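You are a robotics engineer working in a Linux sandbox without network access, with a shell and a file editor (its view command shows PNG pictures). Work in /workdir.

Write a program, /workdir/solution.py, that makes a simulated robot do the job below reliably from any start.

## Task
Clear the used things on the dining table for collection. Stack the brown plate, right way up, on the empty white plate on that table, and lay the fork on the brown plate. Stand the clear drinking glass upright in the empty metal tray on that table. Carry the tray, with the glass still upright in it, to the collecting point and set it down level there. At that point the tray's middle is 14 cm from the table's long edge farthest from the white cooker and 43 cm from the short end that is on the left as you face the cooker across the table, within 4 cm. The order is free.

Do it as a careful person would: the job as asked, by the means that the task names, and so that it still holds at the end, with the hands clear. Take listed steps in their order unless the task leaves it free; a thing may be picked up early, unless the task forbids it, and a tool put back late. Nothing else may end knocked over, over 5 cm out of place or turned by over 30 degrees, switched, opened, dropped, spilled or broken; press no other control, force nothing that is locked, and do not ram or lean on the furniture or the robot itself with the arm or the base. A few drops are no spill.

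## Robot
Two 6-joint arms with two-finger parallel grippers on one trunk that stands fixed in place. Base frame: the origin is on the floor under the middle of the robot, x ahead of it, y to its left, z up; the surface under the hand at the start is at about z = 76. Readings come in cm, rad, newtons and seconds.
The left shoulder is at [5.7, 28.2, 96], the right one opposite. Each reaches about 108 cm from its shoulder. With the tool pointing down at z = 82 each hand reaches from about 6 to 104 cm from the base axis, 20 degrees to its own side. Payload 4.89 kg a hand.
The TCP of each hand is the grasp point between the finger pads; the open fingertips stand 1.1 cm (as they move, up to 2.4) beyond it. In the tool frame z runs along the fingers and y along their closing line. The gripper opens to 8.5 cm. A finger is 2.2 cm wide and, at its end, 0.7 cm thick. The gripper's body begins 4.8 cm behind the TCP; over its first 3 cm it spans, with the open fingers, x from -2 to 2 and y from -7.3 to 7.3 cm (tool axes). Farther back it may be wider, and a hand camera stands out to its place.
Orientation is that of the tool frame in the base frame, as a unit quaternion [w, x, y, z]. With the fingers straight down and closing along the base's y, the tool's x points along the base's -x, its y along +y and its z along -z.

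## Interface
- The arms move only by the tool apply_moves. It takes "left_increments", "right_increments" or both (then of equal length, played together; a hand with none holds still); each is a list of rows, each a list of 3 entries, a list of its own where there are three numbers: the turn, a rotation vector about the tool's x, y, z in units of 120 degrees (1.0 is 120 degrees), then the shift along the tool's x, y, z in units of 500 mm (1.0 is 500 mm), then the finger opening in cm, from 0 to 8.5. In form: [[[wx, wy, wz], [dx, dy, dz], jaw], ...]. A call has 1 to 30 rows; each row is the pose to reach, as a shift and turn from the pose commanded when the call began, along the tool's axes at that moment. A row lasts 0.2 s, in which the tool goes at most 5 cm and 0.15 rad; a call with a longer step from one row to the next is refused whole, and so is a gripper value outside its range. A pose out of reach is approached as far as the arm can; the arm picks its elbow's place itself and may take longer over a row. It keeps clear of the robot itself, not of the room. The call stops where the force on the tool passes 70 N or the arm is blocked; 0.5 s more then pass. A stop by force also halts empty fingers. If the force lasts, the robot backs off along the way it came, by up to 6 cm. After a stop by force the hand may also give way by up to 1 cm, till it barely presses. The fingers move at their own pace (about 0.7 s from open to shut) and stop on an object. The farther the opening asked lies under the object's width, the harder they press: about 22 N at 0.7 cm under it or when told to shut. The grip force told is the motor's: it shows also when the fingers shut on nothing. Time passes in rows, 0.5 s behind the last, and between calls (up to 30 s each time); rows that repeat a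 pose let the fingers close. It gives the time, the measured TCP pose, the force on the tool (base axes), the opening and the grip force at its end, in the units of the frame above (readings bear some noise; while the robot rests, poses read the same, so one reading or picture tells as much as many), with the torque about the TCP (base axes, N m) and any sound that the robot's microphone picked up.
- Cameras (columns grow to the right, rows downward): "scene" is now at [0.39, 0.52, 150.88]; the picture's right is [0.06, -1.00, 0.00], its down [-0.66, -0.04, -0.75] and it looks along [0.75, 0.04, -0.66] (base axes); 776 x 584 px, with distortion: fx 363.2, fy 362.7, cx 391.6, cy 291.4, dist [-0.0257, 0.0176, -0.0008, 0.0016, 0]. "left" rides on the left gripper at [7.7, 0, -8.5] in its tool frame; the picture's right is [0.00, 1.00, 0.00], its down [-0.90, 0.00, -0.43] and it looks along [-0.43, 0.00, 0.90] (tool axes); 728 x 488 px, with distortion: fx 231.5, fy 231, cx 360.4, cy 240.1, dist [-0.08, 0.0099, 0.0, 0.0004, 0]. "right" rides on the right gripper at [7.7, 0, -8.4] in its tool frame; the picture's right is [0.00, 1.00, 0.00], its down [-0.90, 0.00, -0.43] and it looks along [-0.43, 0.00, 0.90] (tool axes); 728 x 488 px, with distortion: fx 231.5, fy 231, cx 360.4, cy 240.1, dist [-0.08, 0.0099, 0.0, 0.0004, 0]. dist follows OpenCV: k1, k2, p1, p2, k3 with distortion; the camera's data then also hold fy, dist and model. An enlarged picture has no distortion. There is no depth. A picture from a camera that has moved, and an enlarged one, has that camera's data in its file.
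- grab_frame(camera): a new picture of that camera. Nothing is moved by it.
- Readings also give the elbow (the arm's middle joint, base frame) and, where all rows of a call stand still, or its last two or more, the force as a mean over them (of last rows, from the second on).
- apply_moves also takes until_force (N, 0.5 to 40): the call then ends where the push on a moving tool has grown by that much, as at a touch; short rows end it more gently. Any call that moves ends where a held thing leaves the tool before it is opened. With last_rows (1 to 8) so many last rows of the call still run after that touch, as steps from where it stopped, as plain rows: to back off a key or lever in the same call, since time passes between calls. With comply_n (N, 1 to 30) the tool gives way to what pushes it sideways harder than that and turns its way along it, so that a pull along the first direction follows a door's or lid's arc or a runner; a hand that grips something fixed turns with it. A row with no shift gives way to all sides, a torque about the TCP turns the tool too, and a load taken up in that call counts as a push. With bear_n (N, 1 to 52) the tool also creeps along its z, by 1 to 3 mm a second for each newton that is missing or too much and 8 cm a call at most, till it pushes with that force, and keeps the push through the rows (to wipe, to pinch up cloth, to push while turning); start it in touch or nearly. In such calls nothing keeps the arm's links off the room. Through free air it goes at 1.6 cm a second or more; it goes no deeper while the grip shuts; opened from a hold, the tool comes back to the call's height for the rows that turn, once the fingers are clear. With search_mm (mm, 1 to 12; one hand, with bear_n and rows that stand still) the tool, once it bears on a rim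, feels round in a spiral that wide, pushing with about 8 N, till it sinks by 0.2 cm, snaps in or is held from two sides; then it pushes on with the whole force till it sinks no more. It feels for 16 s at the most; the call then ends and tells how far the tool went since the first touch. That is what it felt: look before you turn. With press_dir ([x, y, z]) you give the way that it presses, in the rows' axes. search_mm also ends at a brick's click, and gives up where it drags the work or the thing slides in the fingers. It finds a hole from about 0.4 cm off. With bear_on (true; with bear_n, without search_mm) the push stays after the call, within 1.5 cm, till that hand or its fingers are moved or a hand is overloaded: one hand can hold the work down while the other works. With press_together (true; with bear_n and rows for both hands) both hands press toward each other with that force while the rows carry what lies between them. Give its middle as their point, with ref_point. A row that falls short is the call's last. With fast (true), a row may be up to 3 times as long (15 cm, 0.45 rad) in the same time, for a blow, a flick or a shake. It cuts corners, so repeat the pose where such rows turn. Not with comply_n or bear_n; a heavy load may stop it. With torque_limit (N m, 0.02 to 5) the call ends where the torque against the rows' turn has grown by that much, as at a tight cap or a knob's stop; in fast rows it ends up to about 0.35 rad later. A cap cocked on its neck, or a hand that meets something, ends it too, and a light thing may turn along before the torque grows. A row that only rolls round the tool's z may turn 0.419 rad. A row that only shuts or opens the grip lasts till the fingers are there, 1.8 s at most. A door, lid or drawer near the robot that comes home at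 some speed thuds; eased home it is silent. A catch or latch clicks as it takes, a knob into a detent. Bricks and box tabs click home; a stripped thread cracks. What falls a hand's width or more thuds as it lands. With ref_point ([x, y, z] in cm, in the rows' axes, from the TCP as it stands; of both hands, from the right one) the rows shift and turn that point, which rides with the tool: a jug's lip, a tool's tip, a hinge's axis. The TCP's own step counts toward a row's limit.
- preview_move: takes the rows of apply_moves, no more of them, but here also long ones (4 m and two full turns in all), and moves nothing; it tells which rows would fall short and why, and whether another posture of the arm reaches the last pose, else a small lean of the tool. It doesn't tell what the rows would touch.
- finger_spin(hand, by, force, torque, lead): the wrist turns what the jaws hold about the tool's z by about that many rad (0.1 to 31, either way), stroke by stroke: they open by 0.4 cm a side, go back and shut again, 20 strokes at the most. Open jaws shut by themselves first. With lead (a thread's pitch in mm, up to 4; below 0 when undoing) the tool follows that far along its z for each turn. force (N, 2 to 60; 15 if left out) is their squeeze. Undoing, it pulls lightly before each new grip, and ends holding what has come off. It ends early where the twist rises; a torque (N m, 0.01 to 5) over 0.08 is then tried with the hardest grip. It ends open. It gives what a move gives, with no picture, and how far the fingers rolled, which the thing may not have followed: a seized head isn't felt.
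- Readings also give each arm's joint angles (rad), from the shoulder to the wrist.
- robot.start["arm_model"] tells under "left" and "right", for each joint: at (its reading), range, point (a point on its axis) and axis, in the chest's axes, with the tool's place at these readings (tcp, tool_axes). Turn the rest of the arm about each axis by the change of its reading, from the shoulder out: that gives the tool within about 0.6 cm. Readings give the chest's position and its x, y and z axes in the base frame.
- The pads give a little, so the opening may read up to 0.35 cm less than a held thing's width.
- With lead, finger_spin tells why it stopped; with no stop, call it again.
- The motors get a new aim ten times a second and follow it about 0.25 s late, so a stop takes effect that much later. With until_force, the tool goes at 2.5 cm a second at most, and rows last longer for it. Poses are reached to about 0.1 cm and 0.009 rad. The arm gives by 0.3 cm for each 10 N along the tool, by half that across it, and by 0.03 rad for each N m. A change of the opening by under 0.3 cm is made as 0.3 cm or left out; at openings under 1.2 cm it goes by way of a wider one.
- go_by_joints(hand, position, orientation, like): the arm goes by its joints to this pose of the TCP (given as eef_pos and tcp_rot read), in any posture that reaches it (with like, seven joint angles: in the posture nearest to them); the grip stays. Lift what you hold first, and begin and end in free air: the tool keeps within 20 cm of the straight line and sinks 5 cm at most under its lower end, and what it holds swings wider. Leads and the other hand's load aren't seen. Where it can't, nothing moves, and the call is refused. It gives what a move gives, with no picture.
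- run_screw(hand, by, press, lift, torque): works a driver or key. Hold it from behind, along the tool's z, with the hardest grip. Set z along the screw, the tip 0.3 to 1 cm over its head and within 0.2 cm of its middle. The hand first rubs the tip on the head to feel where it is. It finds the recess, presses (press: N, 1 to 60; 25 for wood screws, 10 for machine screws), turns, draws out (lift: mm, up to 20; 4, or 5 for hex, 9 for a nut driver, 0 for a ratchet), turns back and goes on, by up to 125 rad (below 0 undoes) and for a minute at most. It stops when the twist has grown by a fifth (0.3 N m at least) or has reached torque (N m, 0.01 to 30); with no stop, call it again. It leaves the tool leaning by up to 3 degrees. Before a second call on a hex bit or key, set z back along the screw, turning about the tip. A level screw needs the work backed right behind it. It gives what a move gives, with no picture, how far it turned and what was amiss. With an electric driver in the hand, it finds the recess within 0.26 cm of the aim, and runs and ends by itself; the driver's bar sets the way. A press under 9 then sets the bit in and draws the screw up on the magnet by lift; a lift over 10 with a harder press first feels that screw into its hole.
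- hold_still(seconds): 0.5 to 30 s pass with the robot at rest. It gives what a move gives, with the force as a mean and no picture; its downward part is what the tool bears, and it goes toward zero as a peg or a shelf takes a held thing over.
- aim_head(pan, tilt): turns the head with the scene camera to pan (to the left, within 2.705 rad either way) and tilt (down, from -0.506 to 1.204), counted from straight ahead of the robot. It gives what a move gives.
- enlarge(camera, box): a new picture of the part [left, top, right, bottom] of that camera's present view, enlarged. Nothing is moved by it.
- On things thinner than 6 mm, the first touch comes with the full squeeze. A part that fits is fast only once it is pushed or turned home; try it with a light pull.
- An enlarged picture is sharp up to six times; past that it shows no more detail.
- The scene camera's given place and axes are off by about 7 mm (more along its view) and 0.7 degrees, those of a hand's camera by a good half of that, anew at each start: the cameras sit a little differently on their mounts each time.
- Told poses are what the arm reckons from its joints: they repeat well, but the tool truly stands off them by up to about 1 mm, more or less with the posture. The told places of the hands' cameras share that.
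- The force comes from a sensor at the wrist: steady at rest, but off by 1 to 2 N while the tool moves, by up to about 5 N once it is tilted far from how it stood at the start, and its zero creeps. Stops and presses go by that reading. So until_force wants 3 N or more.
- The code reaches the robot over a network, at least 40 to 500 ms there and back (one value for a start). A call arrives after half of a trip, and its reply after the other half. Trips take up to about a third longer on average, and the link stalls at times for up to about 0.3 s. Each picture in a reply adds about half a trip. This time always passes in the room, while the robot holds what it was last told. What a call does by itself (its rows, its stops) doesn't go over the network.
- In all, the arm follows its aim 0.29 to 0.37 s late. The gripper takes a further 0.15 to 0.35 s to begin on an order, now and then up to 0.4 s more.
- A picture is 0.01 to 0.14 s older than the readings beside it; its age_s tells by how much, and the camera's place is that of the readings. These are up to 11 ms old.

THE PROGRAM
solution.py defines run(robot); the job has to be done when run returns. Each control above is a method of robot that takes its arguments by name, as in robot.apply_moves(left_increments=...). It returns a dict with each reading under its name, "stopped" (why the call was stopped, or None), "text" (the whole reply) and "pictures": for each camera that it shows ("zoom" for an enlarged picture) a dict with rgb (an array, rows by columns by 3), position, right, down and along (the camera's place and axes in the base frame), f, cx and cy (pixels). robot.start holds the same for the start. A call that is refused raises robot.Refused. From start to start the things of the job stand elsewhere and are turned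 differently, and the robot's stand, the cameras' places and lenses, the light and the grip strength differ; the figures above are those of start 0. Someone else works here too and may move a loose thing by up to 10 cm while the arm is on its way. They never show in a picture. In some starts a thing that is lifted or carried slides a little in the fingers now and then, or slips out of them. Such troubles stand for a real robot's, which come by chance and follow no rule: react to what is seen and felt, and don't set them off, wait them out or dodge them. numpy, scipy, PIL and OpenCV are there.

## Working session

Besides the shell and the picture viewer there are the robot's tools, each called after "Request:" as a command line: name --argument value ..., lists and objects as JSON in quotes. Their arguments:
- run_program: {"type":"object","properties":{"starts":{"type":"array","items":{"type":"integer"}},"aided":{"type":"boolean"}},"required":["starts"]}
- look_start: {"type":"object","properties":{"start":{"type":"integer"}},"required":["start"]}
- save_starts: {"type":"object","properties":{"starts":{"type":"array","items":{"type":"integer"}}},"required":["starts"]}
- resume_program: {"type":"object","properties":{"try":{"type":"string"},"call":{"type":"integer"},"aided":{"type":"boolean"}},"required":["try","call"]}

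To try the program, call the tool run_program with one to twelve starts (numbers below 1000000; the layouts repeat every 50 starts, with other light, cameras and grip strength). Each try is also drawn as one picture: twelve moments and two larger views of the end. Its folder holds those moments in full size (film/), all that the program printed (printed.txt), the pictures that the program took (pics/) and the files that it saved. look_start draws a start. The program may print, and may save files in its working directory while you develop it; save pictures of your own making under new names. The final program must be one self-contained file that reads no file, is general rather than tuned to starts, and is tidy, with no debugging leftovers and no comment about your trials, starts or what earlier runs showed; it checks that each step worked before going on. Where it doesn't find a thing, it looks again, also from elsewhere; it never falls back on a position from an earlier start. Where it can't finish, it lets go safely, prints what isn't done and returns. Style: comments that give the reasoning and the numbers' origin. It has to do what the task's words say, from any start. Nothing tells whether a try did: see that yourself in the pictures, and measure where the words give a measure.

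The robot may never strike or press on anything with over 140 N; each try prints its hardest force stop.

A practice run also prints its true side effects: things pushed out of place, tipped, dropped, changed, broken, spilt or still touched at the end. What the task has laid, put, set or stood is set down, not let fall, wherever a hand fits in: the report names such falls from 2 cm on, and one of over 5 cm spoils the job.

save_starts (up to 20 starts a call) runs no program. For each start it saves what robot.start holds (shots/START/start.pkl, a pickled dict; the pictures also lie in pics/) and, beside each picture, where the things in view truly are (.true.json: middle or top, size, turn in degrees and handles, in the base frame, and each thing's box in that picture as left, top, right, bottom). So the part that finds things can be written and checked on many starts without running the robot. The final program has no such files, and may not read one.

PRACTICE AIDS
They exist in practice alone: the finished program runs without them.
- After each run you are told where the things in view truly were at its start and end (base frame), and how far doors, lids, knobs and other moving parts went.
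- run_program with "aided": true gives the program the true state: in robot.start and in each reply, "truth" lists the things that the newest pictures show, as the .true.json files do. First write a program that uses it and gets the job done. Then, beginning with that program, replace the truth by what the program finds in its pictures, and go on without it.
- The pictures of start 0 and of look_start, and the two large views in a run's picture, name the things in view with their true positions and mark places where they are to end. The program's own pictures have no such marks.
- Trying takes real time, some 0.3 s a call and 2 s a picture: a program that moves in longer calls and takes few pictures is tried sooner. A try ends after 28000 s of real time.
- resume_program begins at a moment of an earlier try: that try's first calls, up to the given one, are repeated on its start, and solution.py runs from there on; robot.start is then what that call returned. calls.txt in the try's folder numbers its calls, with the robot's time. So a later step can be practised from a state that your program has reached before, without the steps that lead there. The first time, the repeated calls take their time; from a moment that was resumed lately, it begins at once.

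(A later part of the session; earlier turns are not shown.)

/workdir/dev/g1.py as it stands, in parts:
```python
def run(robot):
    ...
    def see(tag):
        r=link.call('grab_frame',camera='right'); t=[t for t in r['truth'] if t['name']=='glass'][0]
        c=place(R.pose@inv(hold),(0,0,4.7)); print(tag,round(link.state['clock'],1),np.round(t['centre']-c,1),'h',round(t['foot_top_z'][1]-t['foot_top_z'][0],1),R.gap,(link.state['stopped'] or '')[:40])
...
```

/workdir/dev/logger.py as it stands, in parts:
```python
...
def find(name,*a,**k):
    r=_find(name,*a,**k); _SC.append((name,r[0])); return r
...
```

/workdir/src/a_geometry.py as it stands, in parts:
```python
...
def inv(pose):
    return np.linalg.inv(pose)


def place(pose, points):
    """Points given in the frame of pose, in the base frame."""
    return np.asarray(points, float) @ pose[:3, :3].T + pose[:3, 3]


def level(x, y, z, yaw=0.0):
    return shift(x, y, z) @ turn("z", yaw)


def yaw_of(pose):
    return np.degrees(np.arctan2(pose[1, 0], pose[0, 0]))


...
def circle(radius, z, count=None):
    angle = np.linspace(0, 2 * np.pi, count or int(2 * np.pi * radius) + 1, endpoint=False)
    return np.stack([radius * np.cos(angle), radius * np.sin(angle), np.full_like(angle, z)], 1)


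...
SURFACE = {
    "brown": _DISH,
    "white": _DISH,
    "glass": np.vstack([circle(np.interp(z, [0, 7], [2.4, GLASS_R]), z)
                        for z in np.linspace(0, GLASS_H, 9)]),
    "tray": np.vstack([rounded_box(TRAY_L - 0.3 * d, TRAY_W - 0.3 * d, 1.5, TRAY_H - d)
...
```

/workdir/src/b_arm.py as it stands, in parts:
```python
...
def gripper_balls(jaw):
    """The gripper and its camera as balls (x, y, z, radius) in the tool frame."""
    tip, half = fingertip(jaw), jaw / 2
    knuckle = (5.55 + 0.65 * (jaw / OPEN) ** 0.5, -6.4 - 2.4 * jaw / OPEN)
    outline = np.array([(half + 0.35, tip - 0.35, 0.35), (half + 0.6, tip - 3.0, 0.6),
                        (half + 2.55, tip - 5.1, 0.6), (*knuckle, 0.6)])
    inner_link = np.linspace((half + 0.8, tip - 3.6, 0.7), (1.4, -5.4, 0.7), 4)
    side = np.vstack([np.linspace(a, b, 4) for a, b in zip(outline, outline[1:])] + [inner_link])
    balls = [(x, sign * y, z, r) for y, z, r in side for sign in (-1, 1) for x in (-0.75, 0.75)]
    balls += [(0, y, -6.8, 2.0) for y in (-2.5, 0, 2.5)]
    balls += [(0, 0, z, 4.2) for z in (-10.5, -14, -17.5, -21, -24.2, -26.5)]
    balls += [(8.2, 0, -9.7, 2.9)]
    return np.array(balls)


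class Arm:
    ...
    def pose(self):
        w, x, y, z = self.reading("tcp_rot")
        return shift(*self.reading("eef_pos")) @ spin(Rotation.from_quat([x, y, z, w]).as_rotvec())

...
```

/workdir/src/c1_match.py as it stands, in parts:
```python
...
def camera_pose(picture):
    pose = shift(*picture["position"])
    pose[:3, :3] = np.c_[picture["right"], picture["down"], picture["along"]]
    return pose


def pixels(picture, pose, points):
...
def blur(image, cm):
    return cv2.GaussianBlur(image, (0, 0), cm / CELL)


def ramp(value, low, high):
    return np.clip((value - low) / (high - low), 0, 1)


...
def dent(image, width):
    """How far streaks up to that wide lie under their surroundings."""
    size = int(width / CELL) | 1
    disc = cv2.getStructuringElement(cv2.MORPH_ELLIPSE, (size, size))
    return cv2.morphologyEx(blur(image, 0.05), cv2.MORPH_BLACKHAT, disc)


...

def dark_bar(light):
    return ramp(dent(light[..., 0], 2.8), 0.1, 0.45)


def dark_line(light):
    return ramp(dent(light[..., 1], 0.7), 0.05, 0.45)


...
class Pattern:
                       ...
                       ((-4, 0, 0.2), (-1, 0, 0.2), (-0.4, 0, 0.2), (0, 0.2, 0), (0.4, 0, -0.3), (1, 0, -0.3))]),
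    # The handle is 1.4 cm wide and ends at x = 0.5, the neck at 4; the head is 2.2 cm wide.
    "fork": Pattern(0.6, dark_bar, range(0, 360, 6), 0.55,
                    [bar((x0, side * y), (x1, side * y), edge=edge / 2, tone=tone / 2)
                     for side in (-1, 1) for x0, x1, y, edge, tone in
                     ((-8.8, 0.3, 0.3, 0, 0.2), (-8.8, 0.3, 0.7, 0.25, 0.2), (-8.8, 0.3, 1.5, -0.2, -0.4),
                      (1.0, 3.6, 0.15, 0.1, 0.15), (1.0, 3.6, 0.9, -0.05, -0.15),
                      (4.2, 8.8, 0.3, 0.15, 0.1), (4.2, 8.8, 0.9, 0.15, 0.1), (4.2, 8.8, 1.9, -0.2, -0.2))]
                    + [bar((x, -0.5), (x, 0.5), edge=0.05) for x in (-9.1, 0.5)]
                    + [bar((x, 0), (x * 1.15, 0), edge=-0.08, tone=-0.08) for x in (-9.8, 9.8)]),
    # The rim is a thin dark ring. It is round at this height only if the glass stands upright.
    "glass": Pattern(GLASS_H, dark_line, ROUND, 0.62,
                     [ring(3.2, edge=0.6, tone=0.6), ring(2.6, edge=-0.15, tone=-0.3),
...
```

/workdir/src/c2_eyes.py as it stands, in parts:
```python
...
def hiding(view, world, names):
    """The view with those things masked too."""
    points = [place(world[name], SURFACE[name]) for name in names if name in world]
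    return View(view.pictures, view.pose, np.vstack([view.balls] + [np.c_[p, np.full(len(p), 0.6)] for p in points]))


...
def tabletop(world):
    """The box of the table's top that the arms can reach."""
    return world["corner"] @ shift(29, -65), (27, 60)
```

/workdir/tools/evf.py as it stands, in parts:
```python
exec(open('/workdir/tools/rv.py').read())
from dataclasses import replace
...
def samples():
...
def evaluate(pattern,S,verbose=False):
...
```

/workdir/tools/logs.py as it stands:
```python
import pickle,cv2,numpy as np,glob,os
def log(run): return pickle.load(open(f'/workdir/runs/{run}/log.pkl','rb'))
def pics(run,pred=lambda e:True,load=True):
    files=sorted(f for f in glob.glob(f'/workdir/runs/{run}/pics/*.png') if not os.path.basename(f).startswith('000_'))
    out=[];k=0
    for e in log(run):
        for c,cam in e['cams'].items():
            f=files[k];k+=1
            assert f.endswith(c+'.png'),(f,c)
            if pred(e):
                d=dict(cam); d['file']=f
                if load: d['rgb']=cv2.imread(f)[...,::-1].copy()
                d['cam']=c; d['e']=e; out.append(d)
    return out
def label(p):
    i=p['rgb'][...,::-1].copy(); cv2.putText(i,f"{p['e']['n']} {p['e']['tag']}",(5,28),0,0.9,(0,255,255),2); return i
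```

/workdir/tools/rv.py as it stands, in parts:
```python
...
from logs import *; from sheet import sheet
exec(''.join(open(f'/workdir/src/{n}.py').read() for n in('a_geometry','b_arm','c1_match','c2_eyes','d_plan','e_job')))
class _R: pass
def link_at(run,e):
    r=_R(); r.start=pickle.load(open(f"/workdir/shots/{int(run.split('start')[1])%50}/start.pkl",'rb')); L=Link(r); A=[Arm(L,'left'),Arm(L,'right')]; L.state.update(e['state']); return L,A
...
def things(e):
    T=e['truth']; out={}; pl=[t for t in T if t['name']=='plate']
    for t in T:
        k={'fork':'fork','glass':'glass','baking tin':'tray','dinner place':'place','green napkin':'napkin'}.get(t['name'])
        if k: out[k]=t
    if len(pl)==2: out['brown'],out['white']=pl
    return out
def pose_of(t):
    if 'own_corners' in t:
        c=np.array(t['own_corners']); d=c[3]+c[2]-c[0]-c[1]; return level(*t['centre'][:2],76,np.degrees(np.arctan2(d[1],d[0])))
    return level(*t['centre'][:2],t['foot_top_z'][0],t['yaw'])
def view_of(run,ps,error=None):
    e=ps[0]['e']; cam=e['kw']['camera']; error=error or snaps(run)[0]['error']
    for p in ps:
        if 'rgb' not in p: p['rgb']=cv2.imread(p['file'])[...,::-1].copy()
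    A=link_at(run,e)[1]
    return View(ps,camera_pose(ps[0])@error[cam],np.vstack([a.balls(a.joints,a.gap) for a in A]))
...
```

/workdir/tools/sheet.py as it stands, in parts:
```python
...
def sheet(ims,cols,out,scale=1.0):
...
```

View /workdir/view/a.png

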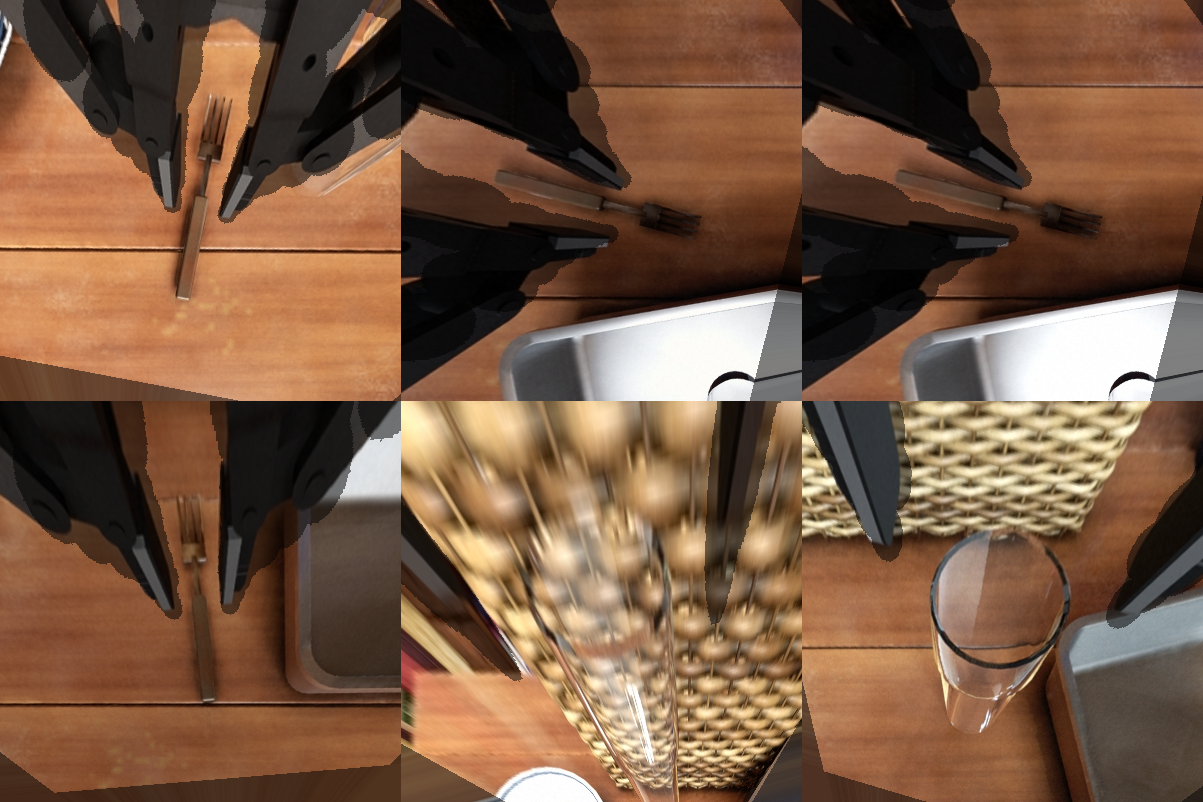

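```bash
cd /workdir && cat > tools/ed.py <<'EOF'
A,B,C1,C2,D,E=[f'/workdir/src/{n}.py' for n in('a_geometry','b_arm','c1_match','c2_eyes','d_plan','e_job')]
def sub(path,old,new):
    s=open(path).read(); assert s.count(old)==1,(path,old,s.count(old)); open(path,'w').write(s.replace(old,new))
def between(path,start,end,new):
    s=open(path).read(); assert s.count(start)==1,(path,start,s.count(start)); i=s.index(start); j=s.index(end,i) if end else len(s); open(path,'w').write(s[:i]+new+s[j:])
EOF
python3 - <<'EOF'
exec(open('/workdir/tools/ed.py').read())
sub(B,'(half + 0.8, tip - 3.6, 0.7), (1.4, -5.4, 0.7), 4)','(half + 1.2, tip - 4.4, 1.0), (2.2, -6.0, 1.2), 4)')
between(C1,'def dark_bar(light):','def dark_line','''def metal_bar(light):
    """The fork is less red than both the wood and the brown plate, and mostly darker."""
    redness = blur(light[..., 0] - light[..., 1], 0.08)
    return 0.7 * ramp(dent(redness, 2.8), 0.02, 0.12) + 0.3 * ramp(dent(light[..., 0], 2.8), 0.1, 0.45)


''')
between(C1,'    # The handle is 1.4 cm wide','    # The rim is a thin dark ring','''    # The handle is 1.4 cm wide and ends at x = 0.5, the neck at 4; the head is 2.2 cm wide.
    "fork": Pattern(0.6, metal_bar, range(0, 360, 6), 0.6,
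                    [bar((x0, side * y), (x1, side * y), edge=edge / 2, tone=tone / 2)
                     for side in (-1, 1) for x0, x1, y, edge, tone in
                     ((-8.8, 0.3, 0.3, 0, 0.4), (-8.8, 0.3, 0.7, 0.3, 0), (-8.8, 0.3, 1.4, -0.2, -0.4),
                      (1.0, 3.6, 0.15, 0.15, 0.15), (1.0, 3.6, 0.8, -0.1, -0.15),
                      (4.2, 5.2, 0.8, 0.05, 0.15), (4.2, 8.8, 1.9, -0.1, -0.2),
                      (5.4, 8.8, 0.3, 0.1, 0.05), (5.4, 8.8, 0.9, 0.1, 0.05))]
                    + [bar((x, -y), (x, y), edge=0.07) for x, y in ((-9.1, 0.5), (0.5, 0.6), (4.0, 1.0))]
                    + [bar((x, 0), (x * 1.15, 0), edge=-0.08, tone=-0.08) for x in (-9.8, 9.8)]),
''')
EOF
cat > /tmp/e3.py <<'EOF'
exec(open('/workdir/tools/evf.py').read())
S=samples(); k=int(sys.argv[1])
if k==0: evaluate(PATTERNS['fork'],[s for s in S if s[0]=='hand'],True)
for kind,run,ps,t,err in [s for s in S if s[0] in('table','raw')][k::2]:
    v=view_of(run,ps,err); tt=things(ps[0]['e'])
    w={'corner':level(tt['place']['top'][0]-17,tt['place']['top'][1]+35,76)}
    for n in('brown','white','tray','glass'): w[n]=find(n,v,pose_of(tt[n]),(4,4))[1]
    v2=hiding(v,w,['tray','glass','brown','white']); a=find('fork',v2,pose_of(t),(4,4))
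    P=place(a[1],SURFACE['fork']); v2.balls=np.vstack([v2.balls,np.c_[P,np.full(len(P),1.2)]]); f=find('fork',v2,*tabletop(w))
    print(run[-9:],f'{a[0]:.2f} false {f[0]:.2f}',np.round((inv(w['corner'])@f[1])[:2,3]),round(yaw_of(f[1])))
EOF
python3 /tmp/e3.py 0 > /tmp/o0 & python3 /tmp/e3.py 1 > /tmp/o1; wait; cat /tmp/o0 /tmp/o1
```

```text
hand 030_start0 [0.88 0.4  0.51 1.82 0.03 0.07]
hand 031_start201 [0.83 0.26 0.51 0.99 0.04 0.11]
hand 031_start202 [0.99 0.42 0.55 0.97 0.03 0.11]
hand 031_start203 [1.01 0.32 0.62 0.01 0.2  0.27]
hand 031_start204 [0.98 0.32 0.54 1.66 0.25 0.21]
hand 031_start205 [0.98 0.35 0.66 0.77 0.08 0.36]
hand 031_start206 [1.06 0.39 0.72 0.01 0.   0.1 ]
hand 031_start208 [1.07 0.34 0.52 0.2  0.03 0.02]
hand 031_start208 [1.14 0.33 0.54 0.11 0.03 0.1 ]
hand 031_start209 [0.85 0.34 0.57 0.91 0.03 0.07]
hand 031_start209 [0.82 0.26 0.58 1.08 0.02 0.06]
hand 031_start212 [0.86 0.3  0.51 0.84 0.32 0.56]
hand 031_start213 [0.78 0.34 0.56 0.65 0.06 0.02]
hand   n17 true min 0.78 med 0.95 | flip margin min 0.25 p20 0.30 | false max 0.72 | yaw max 1.8 p80 1.0 | across max 0.32 along max 0.56
30_start0 1.08 false 0.56 [ 19. -60.] 95
_start201 0.93 false 0.62 [ 53. -73.] 91
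_start203 1.01 false 0.56 [   6. -117.] -85
_start205 0.94 false 0.63 [  14. -108.] 6
_start207 1.00 false 0.59 [   6. -116.] 94
_start209 1.01 false 0.53 [   6. -116.] -84
_start212 0.78 false 0.52 [   5. -112.] -82
_start114 1.01 false 0.60 [   7. -125.] -88
_start116 1.00 false 0.64 [   6. -115.] 93
_start118 0.91 false 0.56 [   6. -119.] -86
_start120 1.07 false 0.56 [ 56. -53.] 91
_start122 1.07 false 0.52 [   7. -118.] -85
_start124 0.91 false 0.56 [   8. -117.] -86
_start126 0.90 false 0.53 [   6. -116.] -86
0_start11 1.04 false 0.51 [  13. -104.] 5
_start202 0.88 false 0.63 [ 54. -57.] -87
_start204 0.96 false 0.53 [   6. -117.] -86
_start206 1.01 false 0.54 [   5. -107.] 96
_start208 0.95 false 0.60 [  18. -108.] -178
_start210 1.05 false 0.58 [   6. -112.] 96
_start213 0.95 false 0.57 [ 55. -72.] 91
_start115 0.99 false 0.63 [   6. -117.] 92
_start117 0.98 false 0.58 [ 19. -73.] 85
_start119 0.90 false 0.62 [   6. -112.] -81
_start121 1.10 false 0.62 [ 18. -78.] 89
_start123 0.99 false 0.64 [ 20. -72.] 90
_start125 1.08 false 0.61 [ 56. -57.] -90
_start127 0.99 false 0.52 [   6. -117.] -85
```

```bash
cd /workdir && sed -i 's/metal_bar, range(0, 360, 6), 0.6,/metal_bar, range(0, 360, 6), 0.68,/' src/c1_match.py && python3 - <<'EOF'
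exec(open('/workdir/tools/rv.py').read())
ims=[]
for d in sorted(glob.glob('/workdir/runs/010_*/log.pkl')):
    run=d.split('/')[-2]
    ps=pics(run,lambda e:e['tag']=='glass:way0' and e['control']=='grab_frame')
    if not ps: continue
    p=ps[0]; e=p['e']; side=e['kw']['camera']; A=[a for a in link_at(run,e)[1] if a.side==side][0]
    g=things(e).get('glass'); im=p['rgb'][...,::-1].copy()
    if g:
        for z in (0,):
            P=circle(3.2,0,8)+[*g['centre'][:2],g['centre'][2]+4.75]
            for u,v in pixels(p,camera_pose(p),P): cv2.circle(im,(int(u),int(v)),1,(0,255,0),-1)
    im=im[100:440,190:530]; cv2.putText(im,f'{np.degrees(np.arccos(-A.pose[2,2])):.0f}',(5,25),0,.8,(0,255,255),2); ims.append(im)
sheet(ims,4,'/workdir/view/a.png')
EOF
```

```text
(no output)
```

View /workdir/view/a.png

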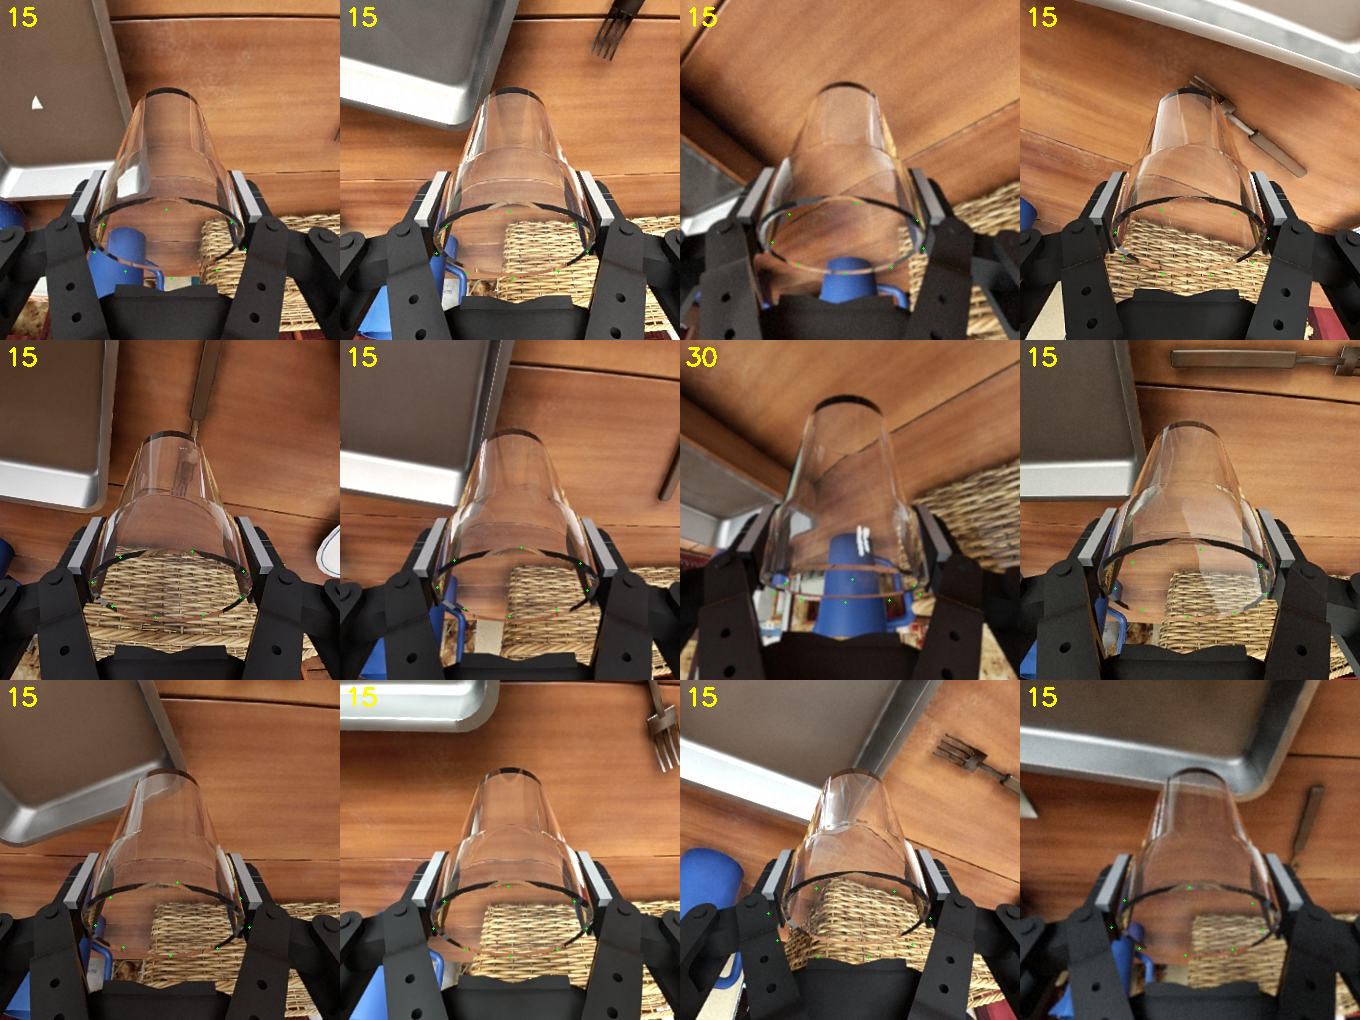

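```bash
cd /workdir && cat build.sh && wc -l src/*.py && cat src/a_geometry.py src/b_arm.py
```

```text
#!/bin/bash
cd /workdir
S="src/a_geometry.py src/b_arm.py src/c1_match.py src/c2_eyes.py src/d_plan.py src/e_job.py"
case $1 in
 dev) cat $S dev/logger.py $2 > solution.py;;
 final) cat $S > solution.py;;
esac
python3 -m py_compile solution.py && wc -l solution.py; python3 -m pyflakes solution.py 2>/dev/null | head; date
  152 src/a_geometry.py
  177 src/b_arm.py
  262 src/c1_match.py
  177 src/c2_eyes.py
  311 src/d_plan.py
  314 src/e_job.py
 1393 total
"""Clear the dining table: glass into the tray, brown plate onto the white one, fork onto the
brown plate, tray to the collecting point.

The program repeats one cycle: survey the table with the head camera, choose a step that is
still open, measure its thing with a hand camera, move it, and survey again. So every step is
checked, and a thing that was moved or has slipped is simply taken up where it now is.

Lengths are in cm and angles in degrees (joints: rad). A pose is a 4 x 4 matrix in the base frame.
"""
from collections import Counter
from contextlib import suppress
from dataclasses import dataclass
from itertools import product

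import cv2
import numpy as np
from scipy.ndimage import map_coordinates, maximum_filter, maximum_filter1d, uniform_filter1d
from scipy.optimize import least_squares, minimize
from scipy.spatial import cKDTree
from scipy.spatial.transform import Rotation

TABLE_Z = 76.0              # given height of the surface under the hands
FROM_LONG_EDGE = 14.0       # the collecting point, as the task words it
FROM_LEFT_END = 43.0
OPEN = 8.5                  # widest opening of the fingers


# ---------------------------------------------------------------------------- poses

def shift(x=0.0, y=0.0, z=0.0):
    pose = np.eye(4)
    pose[:3, 3] = x, y, z
    return pose


def turn(axis, degrees):
    i, j = {"x": (1, 2), "y": (2, 0), "z": (0, 1)}[axis]
    c, s = np.cos(np.radians(degrees)), np.sin(np.radians(degrees))
    pose = np.eye(4)
    pose[i, i], pose[i, j], pose[j, i], pose[j, j] = c, -s, s, c
    return pose


def spin(rotvec):
    pose = np.eye(4)
    pose[:3, :3] = cv2.Rodrigues(np.array(rotvec, float))[0]
    return pose


def rotvec(pose):
    return Rotation.from_matrix(pose[:3, :3]).as_rotvec()


def inv(pose):
    return np.linalg.inv(pose)


def place(pose, points):
    """Points given in the frame of pose, in the base frame."""
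    return np.asarray(points, float) @ pose[:3, :3].T + pose[:3, 3]


def level(x, y, z, yaw=0.0):
    return shift(x, y, z) @ turn("z", yaw)


def yaw_of(pose):
    return np.degrees(np.arctan2(pose[1, 0], pose[0, 0]))


def tilt_of(pose):
    return np.degrees(np.arccos(np.clip(pose[2, 2], -1, 1)))


def apart(a, b):
    """Distance between two poses as seen from above."""
    return np.linalg.norm(a[:2, 3] - b[:2, 3])


def blend(a, b, share):
    pose = a @ spin(share * rotvec(inv(a) @ b))
    pose[:3, 3] = a[:3, 3] + share * (b[:3, 3] - a[:3, 3])
    return pose


DOWN = turn("y", 180)       # fingers straight down, hand camera on the side of -x


def leaning(degrees):
    """Fingers down and leaning towards +x by that much; they close along y."""
    return turn("y", -degrees) @ DOWN


# ---------------------------------------------------------------------------- the things
# Each has its origin under its middle; the tray's length and the fork's tines lie along +x.

PLATE_R, PLATE_H = 11.0, 2.6        # rim of either plate
GLASS_R, GLASS_H = 3.3, 9.5
TRAY_L, TRAY_W, TRAY_H = 28.0, 19.0, 4.5
TRAY_FLOOR = 0.4
NAPKIN = 24.0                       # a square, lying open beside the tray or partly under it
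FORK_L = 18.2
THINGS = ("brown", "white", "tray", "glass", "fork")     # the plates go by their colours


@dataclass(frozen=True)
class Rest:
    below: str          # what a thing is to end on
    rise: float         # how much higher than that its foot is then
    half: tuple         # half extent of the box round that one's middle in which it lies on it


RESTS_ON = {
    "glass": Rest("tray", TRAY_FLOOR, (TRAY_L / 2 - 2.5, TRAY_W / 2 - 2.5)),
    "brown": Rest("white", 0.9, (5, 5)),        # nested, rim over rim
    "fork": Rest("brown", 1.7, (7, 7)),         # its ends bridge the dish
}


def circle(radius, z, count=None):
    angle = np.linspace(0, 2 * np.pi, count or int(2 * np.pi * radius) + 1, endpoint=False)
    return np.stack([radius * np.cos(angle), radius * np.sin(angle), np.full_like(angle, z)], 1)


def rounded_box(length, width, corner, z, count=96):
    """Evenly spaced points round a rectangle with rounded corners."""
    arc = circle(corner, z, 64) @ turn("z", 180 / 64)[:3, :3].T
    arc[:, :2] += np.sign(arc[:, :2]) * [length / 2 - corner, width / 2 - corner]
    loop = np.vstack([arc, arc[:1]])
    along = np.r_[0, np.cumsum(np.linalg.norm(np.diff(loop, axis=0), axis=1))]
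    at = np.linspace(0, along[-1], count, endpoint=False)
    return np.stack([np.interp(at, along, loop[:, k]) for k in range(3)], 1)


def grid(xs, ys, z=0.0):
    return np.array([(x, y, z) for x in xs for y in ys], float)


_DISH = np.vstack([circle(r, np.interp(r, [6.0, PLATE_R], [0.2, PLATE_H]))
                   for r in np.linspace(1, PLATE_R, 9)])
# Points about 1 cm apart on each thing's surface, for keeping clear of it.
SURFACE = {
    "brown": _DISH,
    "white": _DISH,
    "glass": np.vstack([circle(np.interp(z, [0, 7], [2.4, GLASS_R]), z)
                        for z in np.linspace(0, GLASS_H, 9)]),
    "tray": np.vstack([rounded_box(TRAY_L - 0.3 * d, TRAY_W - 0.3 * d, 1.5, TRAY_H - d)
                       for d in np.linspace(0, TRAY_H, 5)]
                      + [grid(np.arange(-12, 13, 1.5), np.arange(-7.5, 8, 1.5), TRAY_FLOOR)]),
    "fork": np.vstack([grid(np.linspace(-FORK_L / 2, FORK_L / 2, 19), [-0.7, 0.7], z)
                       for z in (0.0, 0.8)]),
}


# ---------------------------------------------------------------------------- the arms

def fingertip(jaw):
    """How far the fingertips stand beyond the TCP: they ride on links 5.75 cm long, which
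    gives the stated 1.1 cm when open and 2.4 cm when shut."""
    return np.sqrt(5.75 ** 2 - (jaw / 2 - 0.55) ** 2) - 3.3


def gripper_balls(jaw):
    """The gripper and its camera as balls (x, y, z, radius) in the tool frame."""
    tip, half = fingertip(jaw), jaw / 2
    knuckle = (5.55 + 0.65 * (jaw / OPEN) ** 0.5, -6.4 - 2.4 * jaw / OPEN)
    outline = np.array([(half + 0.35, tip - 0.35, 0.35), (half + 0.6, tip - 3.0, 0.6),
                        (half + 2.55, tip - 5.1, 0.6), (*knuckle, 0.6)])
    inner_link = np.linspace((half + 1.2, tip - 4.4, 1.0), (2.2, -6.0, 1.2), 4)
    side = np.vstack([np.linspace(a, b, 4) for a, b in zip(outline, outline[1:])] + [inner_link])
    balls = [(x, sign * y, z, r) for y, z, r in side for sign in (-1, 1) for x in (-0.75, 0.75)]
    balls += [(0, y, -6.8, 2.0) for y in (-2.5, 0, 2.5)]
    balls += [(0, 0, z, 4.2) for z in (-10.5, -14, -17.5, -21, -24.2, -26.5)]
    balls += [(8.2, 0, -9.7, 2.9)]
    return np.array(balls)


class Arm:
    """One arm: its kinematics (a UR type, solved in closed form with the elbow up) and moves."""

    def __init__(self, link, side):
        self.link, self.side = link, side
        self.sign = 1 if side == "left" else -1
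        self.jaw = OPEN
        model = link.state["arm_model"][side]
        point, axis = np.array(model["point"]), np.array(model["axis"])
        self.limits = np.array(model["range"])[[0, 1, 3, 4, 5, 6]]
        self.base = point[0] + link.state["chest position"]

        def across(vector, direction):
            return np.linalg.norm(np.cross(vector, direction))

        self.upper = across(point[3] - point[1], axis[1])
        self.fore = across(point[4] - point[3], axis[1])
        self.sideways = (point[5] - point[0]) @ axis[1]
        self.wrist = across(point[6] - point[5], axis[6])
        self.tool = across(np.array(model["tcp"]) - point[5], axis[5])

    def reading(self, name):
        return self.link.state[f"{self.side}_{name}"]

    @property
    def pose(self):
        w, x, y, z = self.reading("tcp_rot")
        return shift(*self.reading("eef_pos")) @ spin(Rotation.from_quat([x, y, z, w]).as_rotvec())

    @property
    def joints(self):
        return np.array(self.reading("joint angles"))[[0, 1, 3, 4, 5, 6]]

    @property
    def gap(self):
        return self.reading("finger_gap")

    @property
    def holding(self):
        """Told to shut, and kept apart by something; the thinnest is the tray's 0.3 cm wall."""
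        return self.jaw == 0 and self.gap > 0.15

    def frames(self, q):
        """Poses of the shoulder, elbow, first wrist joint and TCP at the joint angles q."""
        q = np.degrees(q)
        shoulder = shift(*self.base) @ turn("z", -self.sign * q[0]) @ turn("y", q[1])
        elbow = shoulder @ shift(z=self.upper) @ turn("y", q[2])
        wrist = elbow @ shift(0, self.sideways, self.fore) @ turn("y", -q[3])
        tool = (wrist @ shift(x=self.wrist) @ turn("x", self.sign * (q[4] - 90))
                @ shift(z=-self.tool) @ turn("z", self.sign * q[5]) @ DOWN)
        return shoulder, elbow, wrist, tool

    def solve(self, pose):
        """Joint angles for a TCP pose, or None. The arm stays 1 cm short of full stretch, 0.12 rad
        off the joints' ends and 21 degrees off the wrist's singular posture, and a low wrist
        stays 19 cm ahead of the shoulder, clear of the robot's platform."""
        x, z = pose[:3, 0], pose[:3, 2]
        centre = pose[:3, 3] - self.tool * z - self.base
        distance = np.hypot(centre[0], centre[1])
        if distance < 2 * abs(self.sideways):
            return None
        pan = np.arctan2(centre[1], centre[0]) - np.arcsin(self.sideways / distance)
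        ahead = np.array([np.cos(pan), np.sin(pan), 0])
        left = np.array([-ahead[1], ahead[0], 0])
        if abs(z @ left) > 0.93:
            return None
        axis = np.cross(z, left)
        axis /= np.linalg.norm(axis)
        wrist = centre - self.wrist * axis
        out, up = wrist @ ahead, wrist[2]
        a, b = self.upper, self.fore
        if np.hypot(out, up) > a + b - 1.0 or (wrist[0] < 19 and up < 0):
            return None
        elbow = np.arccos((out ** 2 + up ** 2 - a * a - b * b) / (2 * a * b))
        lift = np.arctan2(out, up) - np.arctan2(b * np.sin(elbow), a + b * np.cos(elbow))
        pitch = np.arctan2(-axis[2], axis @ ahead)
        roll = np.arctan2(np.cross(axis, x) @ z, -axis @ x)
        q = np.array([-self.sign * pan, lift, elbow, lift + elbow - pitch,
                      np.pi / 2 + self.sign * np.arcsin(z @ left), self.sign * roll])
        inside = (q > self.limits[:, 0] + 0.12) & (q < self.limits[:, 1] - 0.12)
        return q if inside.all() else None

    def balls(self, q, jaw):
        """The whole arm as balls (x, y, z, radius) in the base frame."""
        shoulder, elbow, wrist, tool = self.frames(q)
        balls = gripper_balls(jaw)
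        balls[:, :3] = place(tool, balls[:, :3])
        s = self.sideways
        for frame, start, end, radius in ((wrist, (-2, 0, 0), (self.wrist, 0, 0), 4.3),
                                          (wrist, (0, 0, 0), (0, -1.1 * s, 0), 4.3),
                                          (elbow, (0, 0, 0), (0, 0, self.fore), 5.0),
                                          (elbow, (0, 0, 0), (0, 1.1 * s, 0), 6.5),
                                          (shoulder, (0, s, 0), (0, s, self.upper), 6.5)):
            count = int(np.linalg.norm(np.subtract(end, start)) / 3.5) + 2
            centres = place(frame, np.linspace(start, end, count))
            balls = np.vstack([balls, np.c_[centres, np.full(count, radius)]])
        return balls

    def play(self, poses, **options):
        """One row of apply_moves for each pose: turns in units of 120 degrees, shifts of 50 cm.
        False if the robot ended the call early."""
        here = inv(self.pose)
        rows = [[(rotvec(here @ pose) / np.radians(120)).tolist(),
                 ((here @ pose)[:3, 3] / 50).tolist(), float(self.jaw)] for pose in poses]
        return not self.link.call("apply_moves", **{self.side + "_increments": rows}, **options)["stopped"]

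    def follow(self, corners, step=4.0, swing=7.0, **guard):
        """Go through the poses at up to step cm and swing degrees a row, with a gentle start
        and stop. False if the robot ended the move early or fell short."""
        corners = [self.pose] + list(corners)
        lengths = [max(np.linalg.norm(b[:3, 3] - a[:3, 3]) / step,
                       np.degrees(np.linalg.norm(rotvec(inv(a) @ b))) / swing, 1e-3)
                   for a, b in zip(corners, corners[1:])]
        along = np.r_[0, np.cumsum(lengths)]
        count = int(np.ceil(along[-1]))
        if count > 28:                                  # a call has 30 rows at most
            middle = np.interp(min(27, count / 2), along, range(len(corners)))
            k = int(middle)
            stop = blend(corners[k], corners[k + 1], middle - k)
            return (self.follow(corners[1:k + 1] + [stop], step, swing, **guard)
                    and self.follow(corners[k + 1:], step, swing, **guard))
        pace = np.ones(1) if count == 1 else np.r_[0.3, 0.7, np.ones(count - 2), 0.7, 0.3]
        at = np.interp(np.cumsum(pace) / pace.sum() * along[-1], along, range(len(corners)))
        index = np.minimum(at.astype(int), len(corners) - 2)
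        poses = [blend(corners[k], corners[k + 1], a - k) for k, a in zip(index, at)]
        return self.play(poses, **guard) and np.linalg.norm((self.pose - poses[-1])[:3, 3]) < 1.0

    def touch(self, pose, force):
        """Creep towards pose; True if something pushed back with that force on the way."""
        return not self.follow([pose], step=0.35, swing=2.0, until_force=force)

    def lower(self):
        """Straight down till what is held stands on something."""
        self.touch(shift(z=TABLE_Z - self.pose[2, 3]) @ self.pose, 4)

    def set_jaw(self, jaw, pose=None):
        """Open or shut the fingers, and wait the second that they take to start and arrive."""
        self.jaw = jaw
        self.play([self.pose if pose is None else pose] * 5)


class Link:
    """The robot's controls, and its newest readings."""

    def __init__(self, robot):
        self.robot = robot
        self.state = dict(robot.start)

    def call(self, control, **arguments):
        reply = getattr(self.robot, control)(**arguments)
        self.state.update(reply)
        return reply
```

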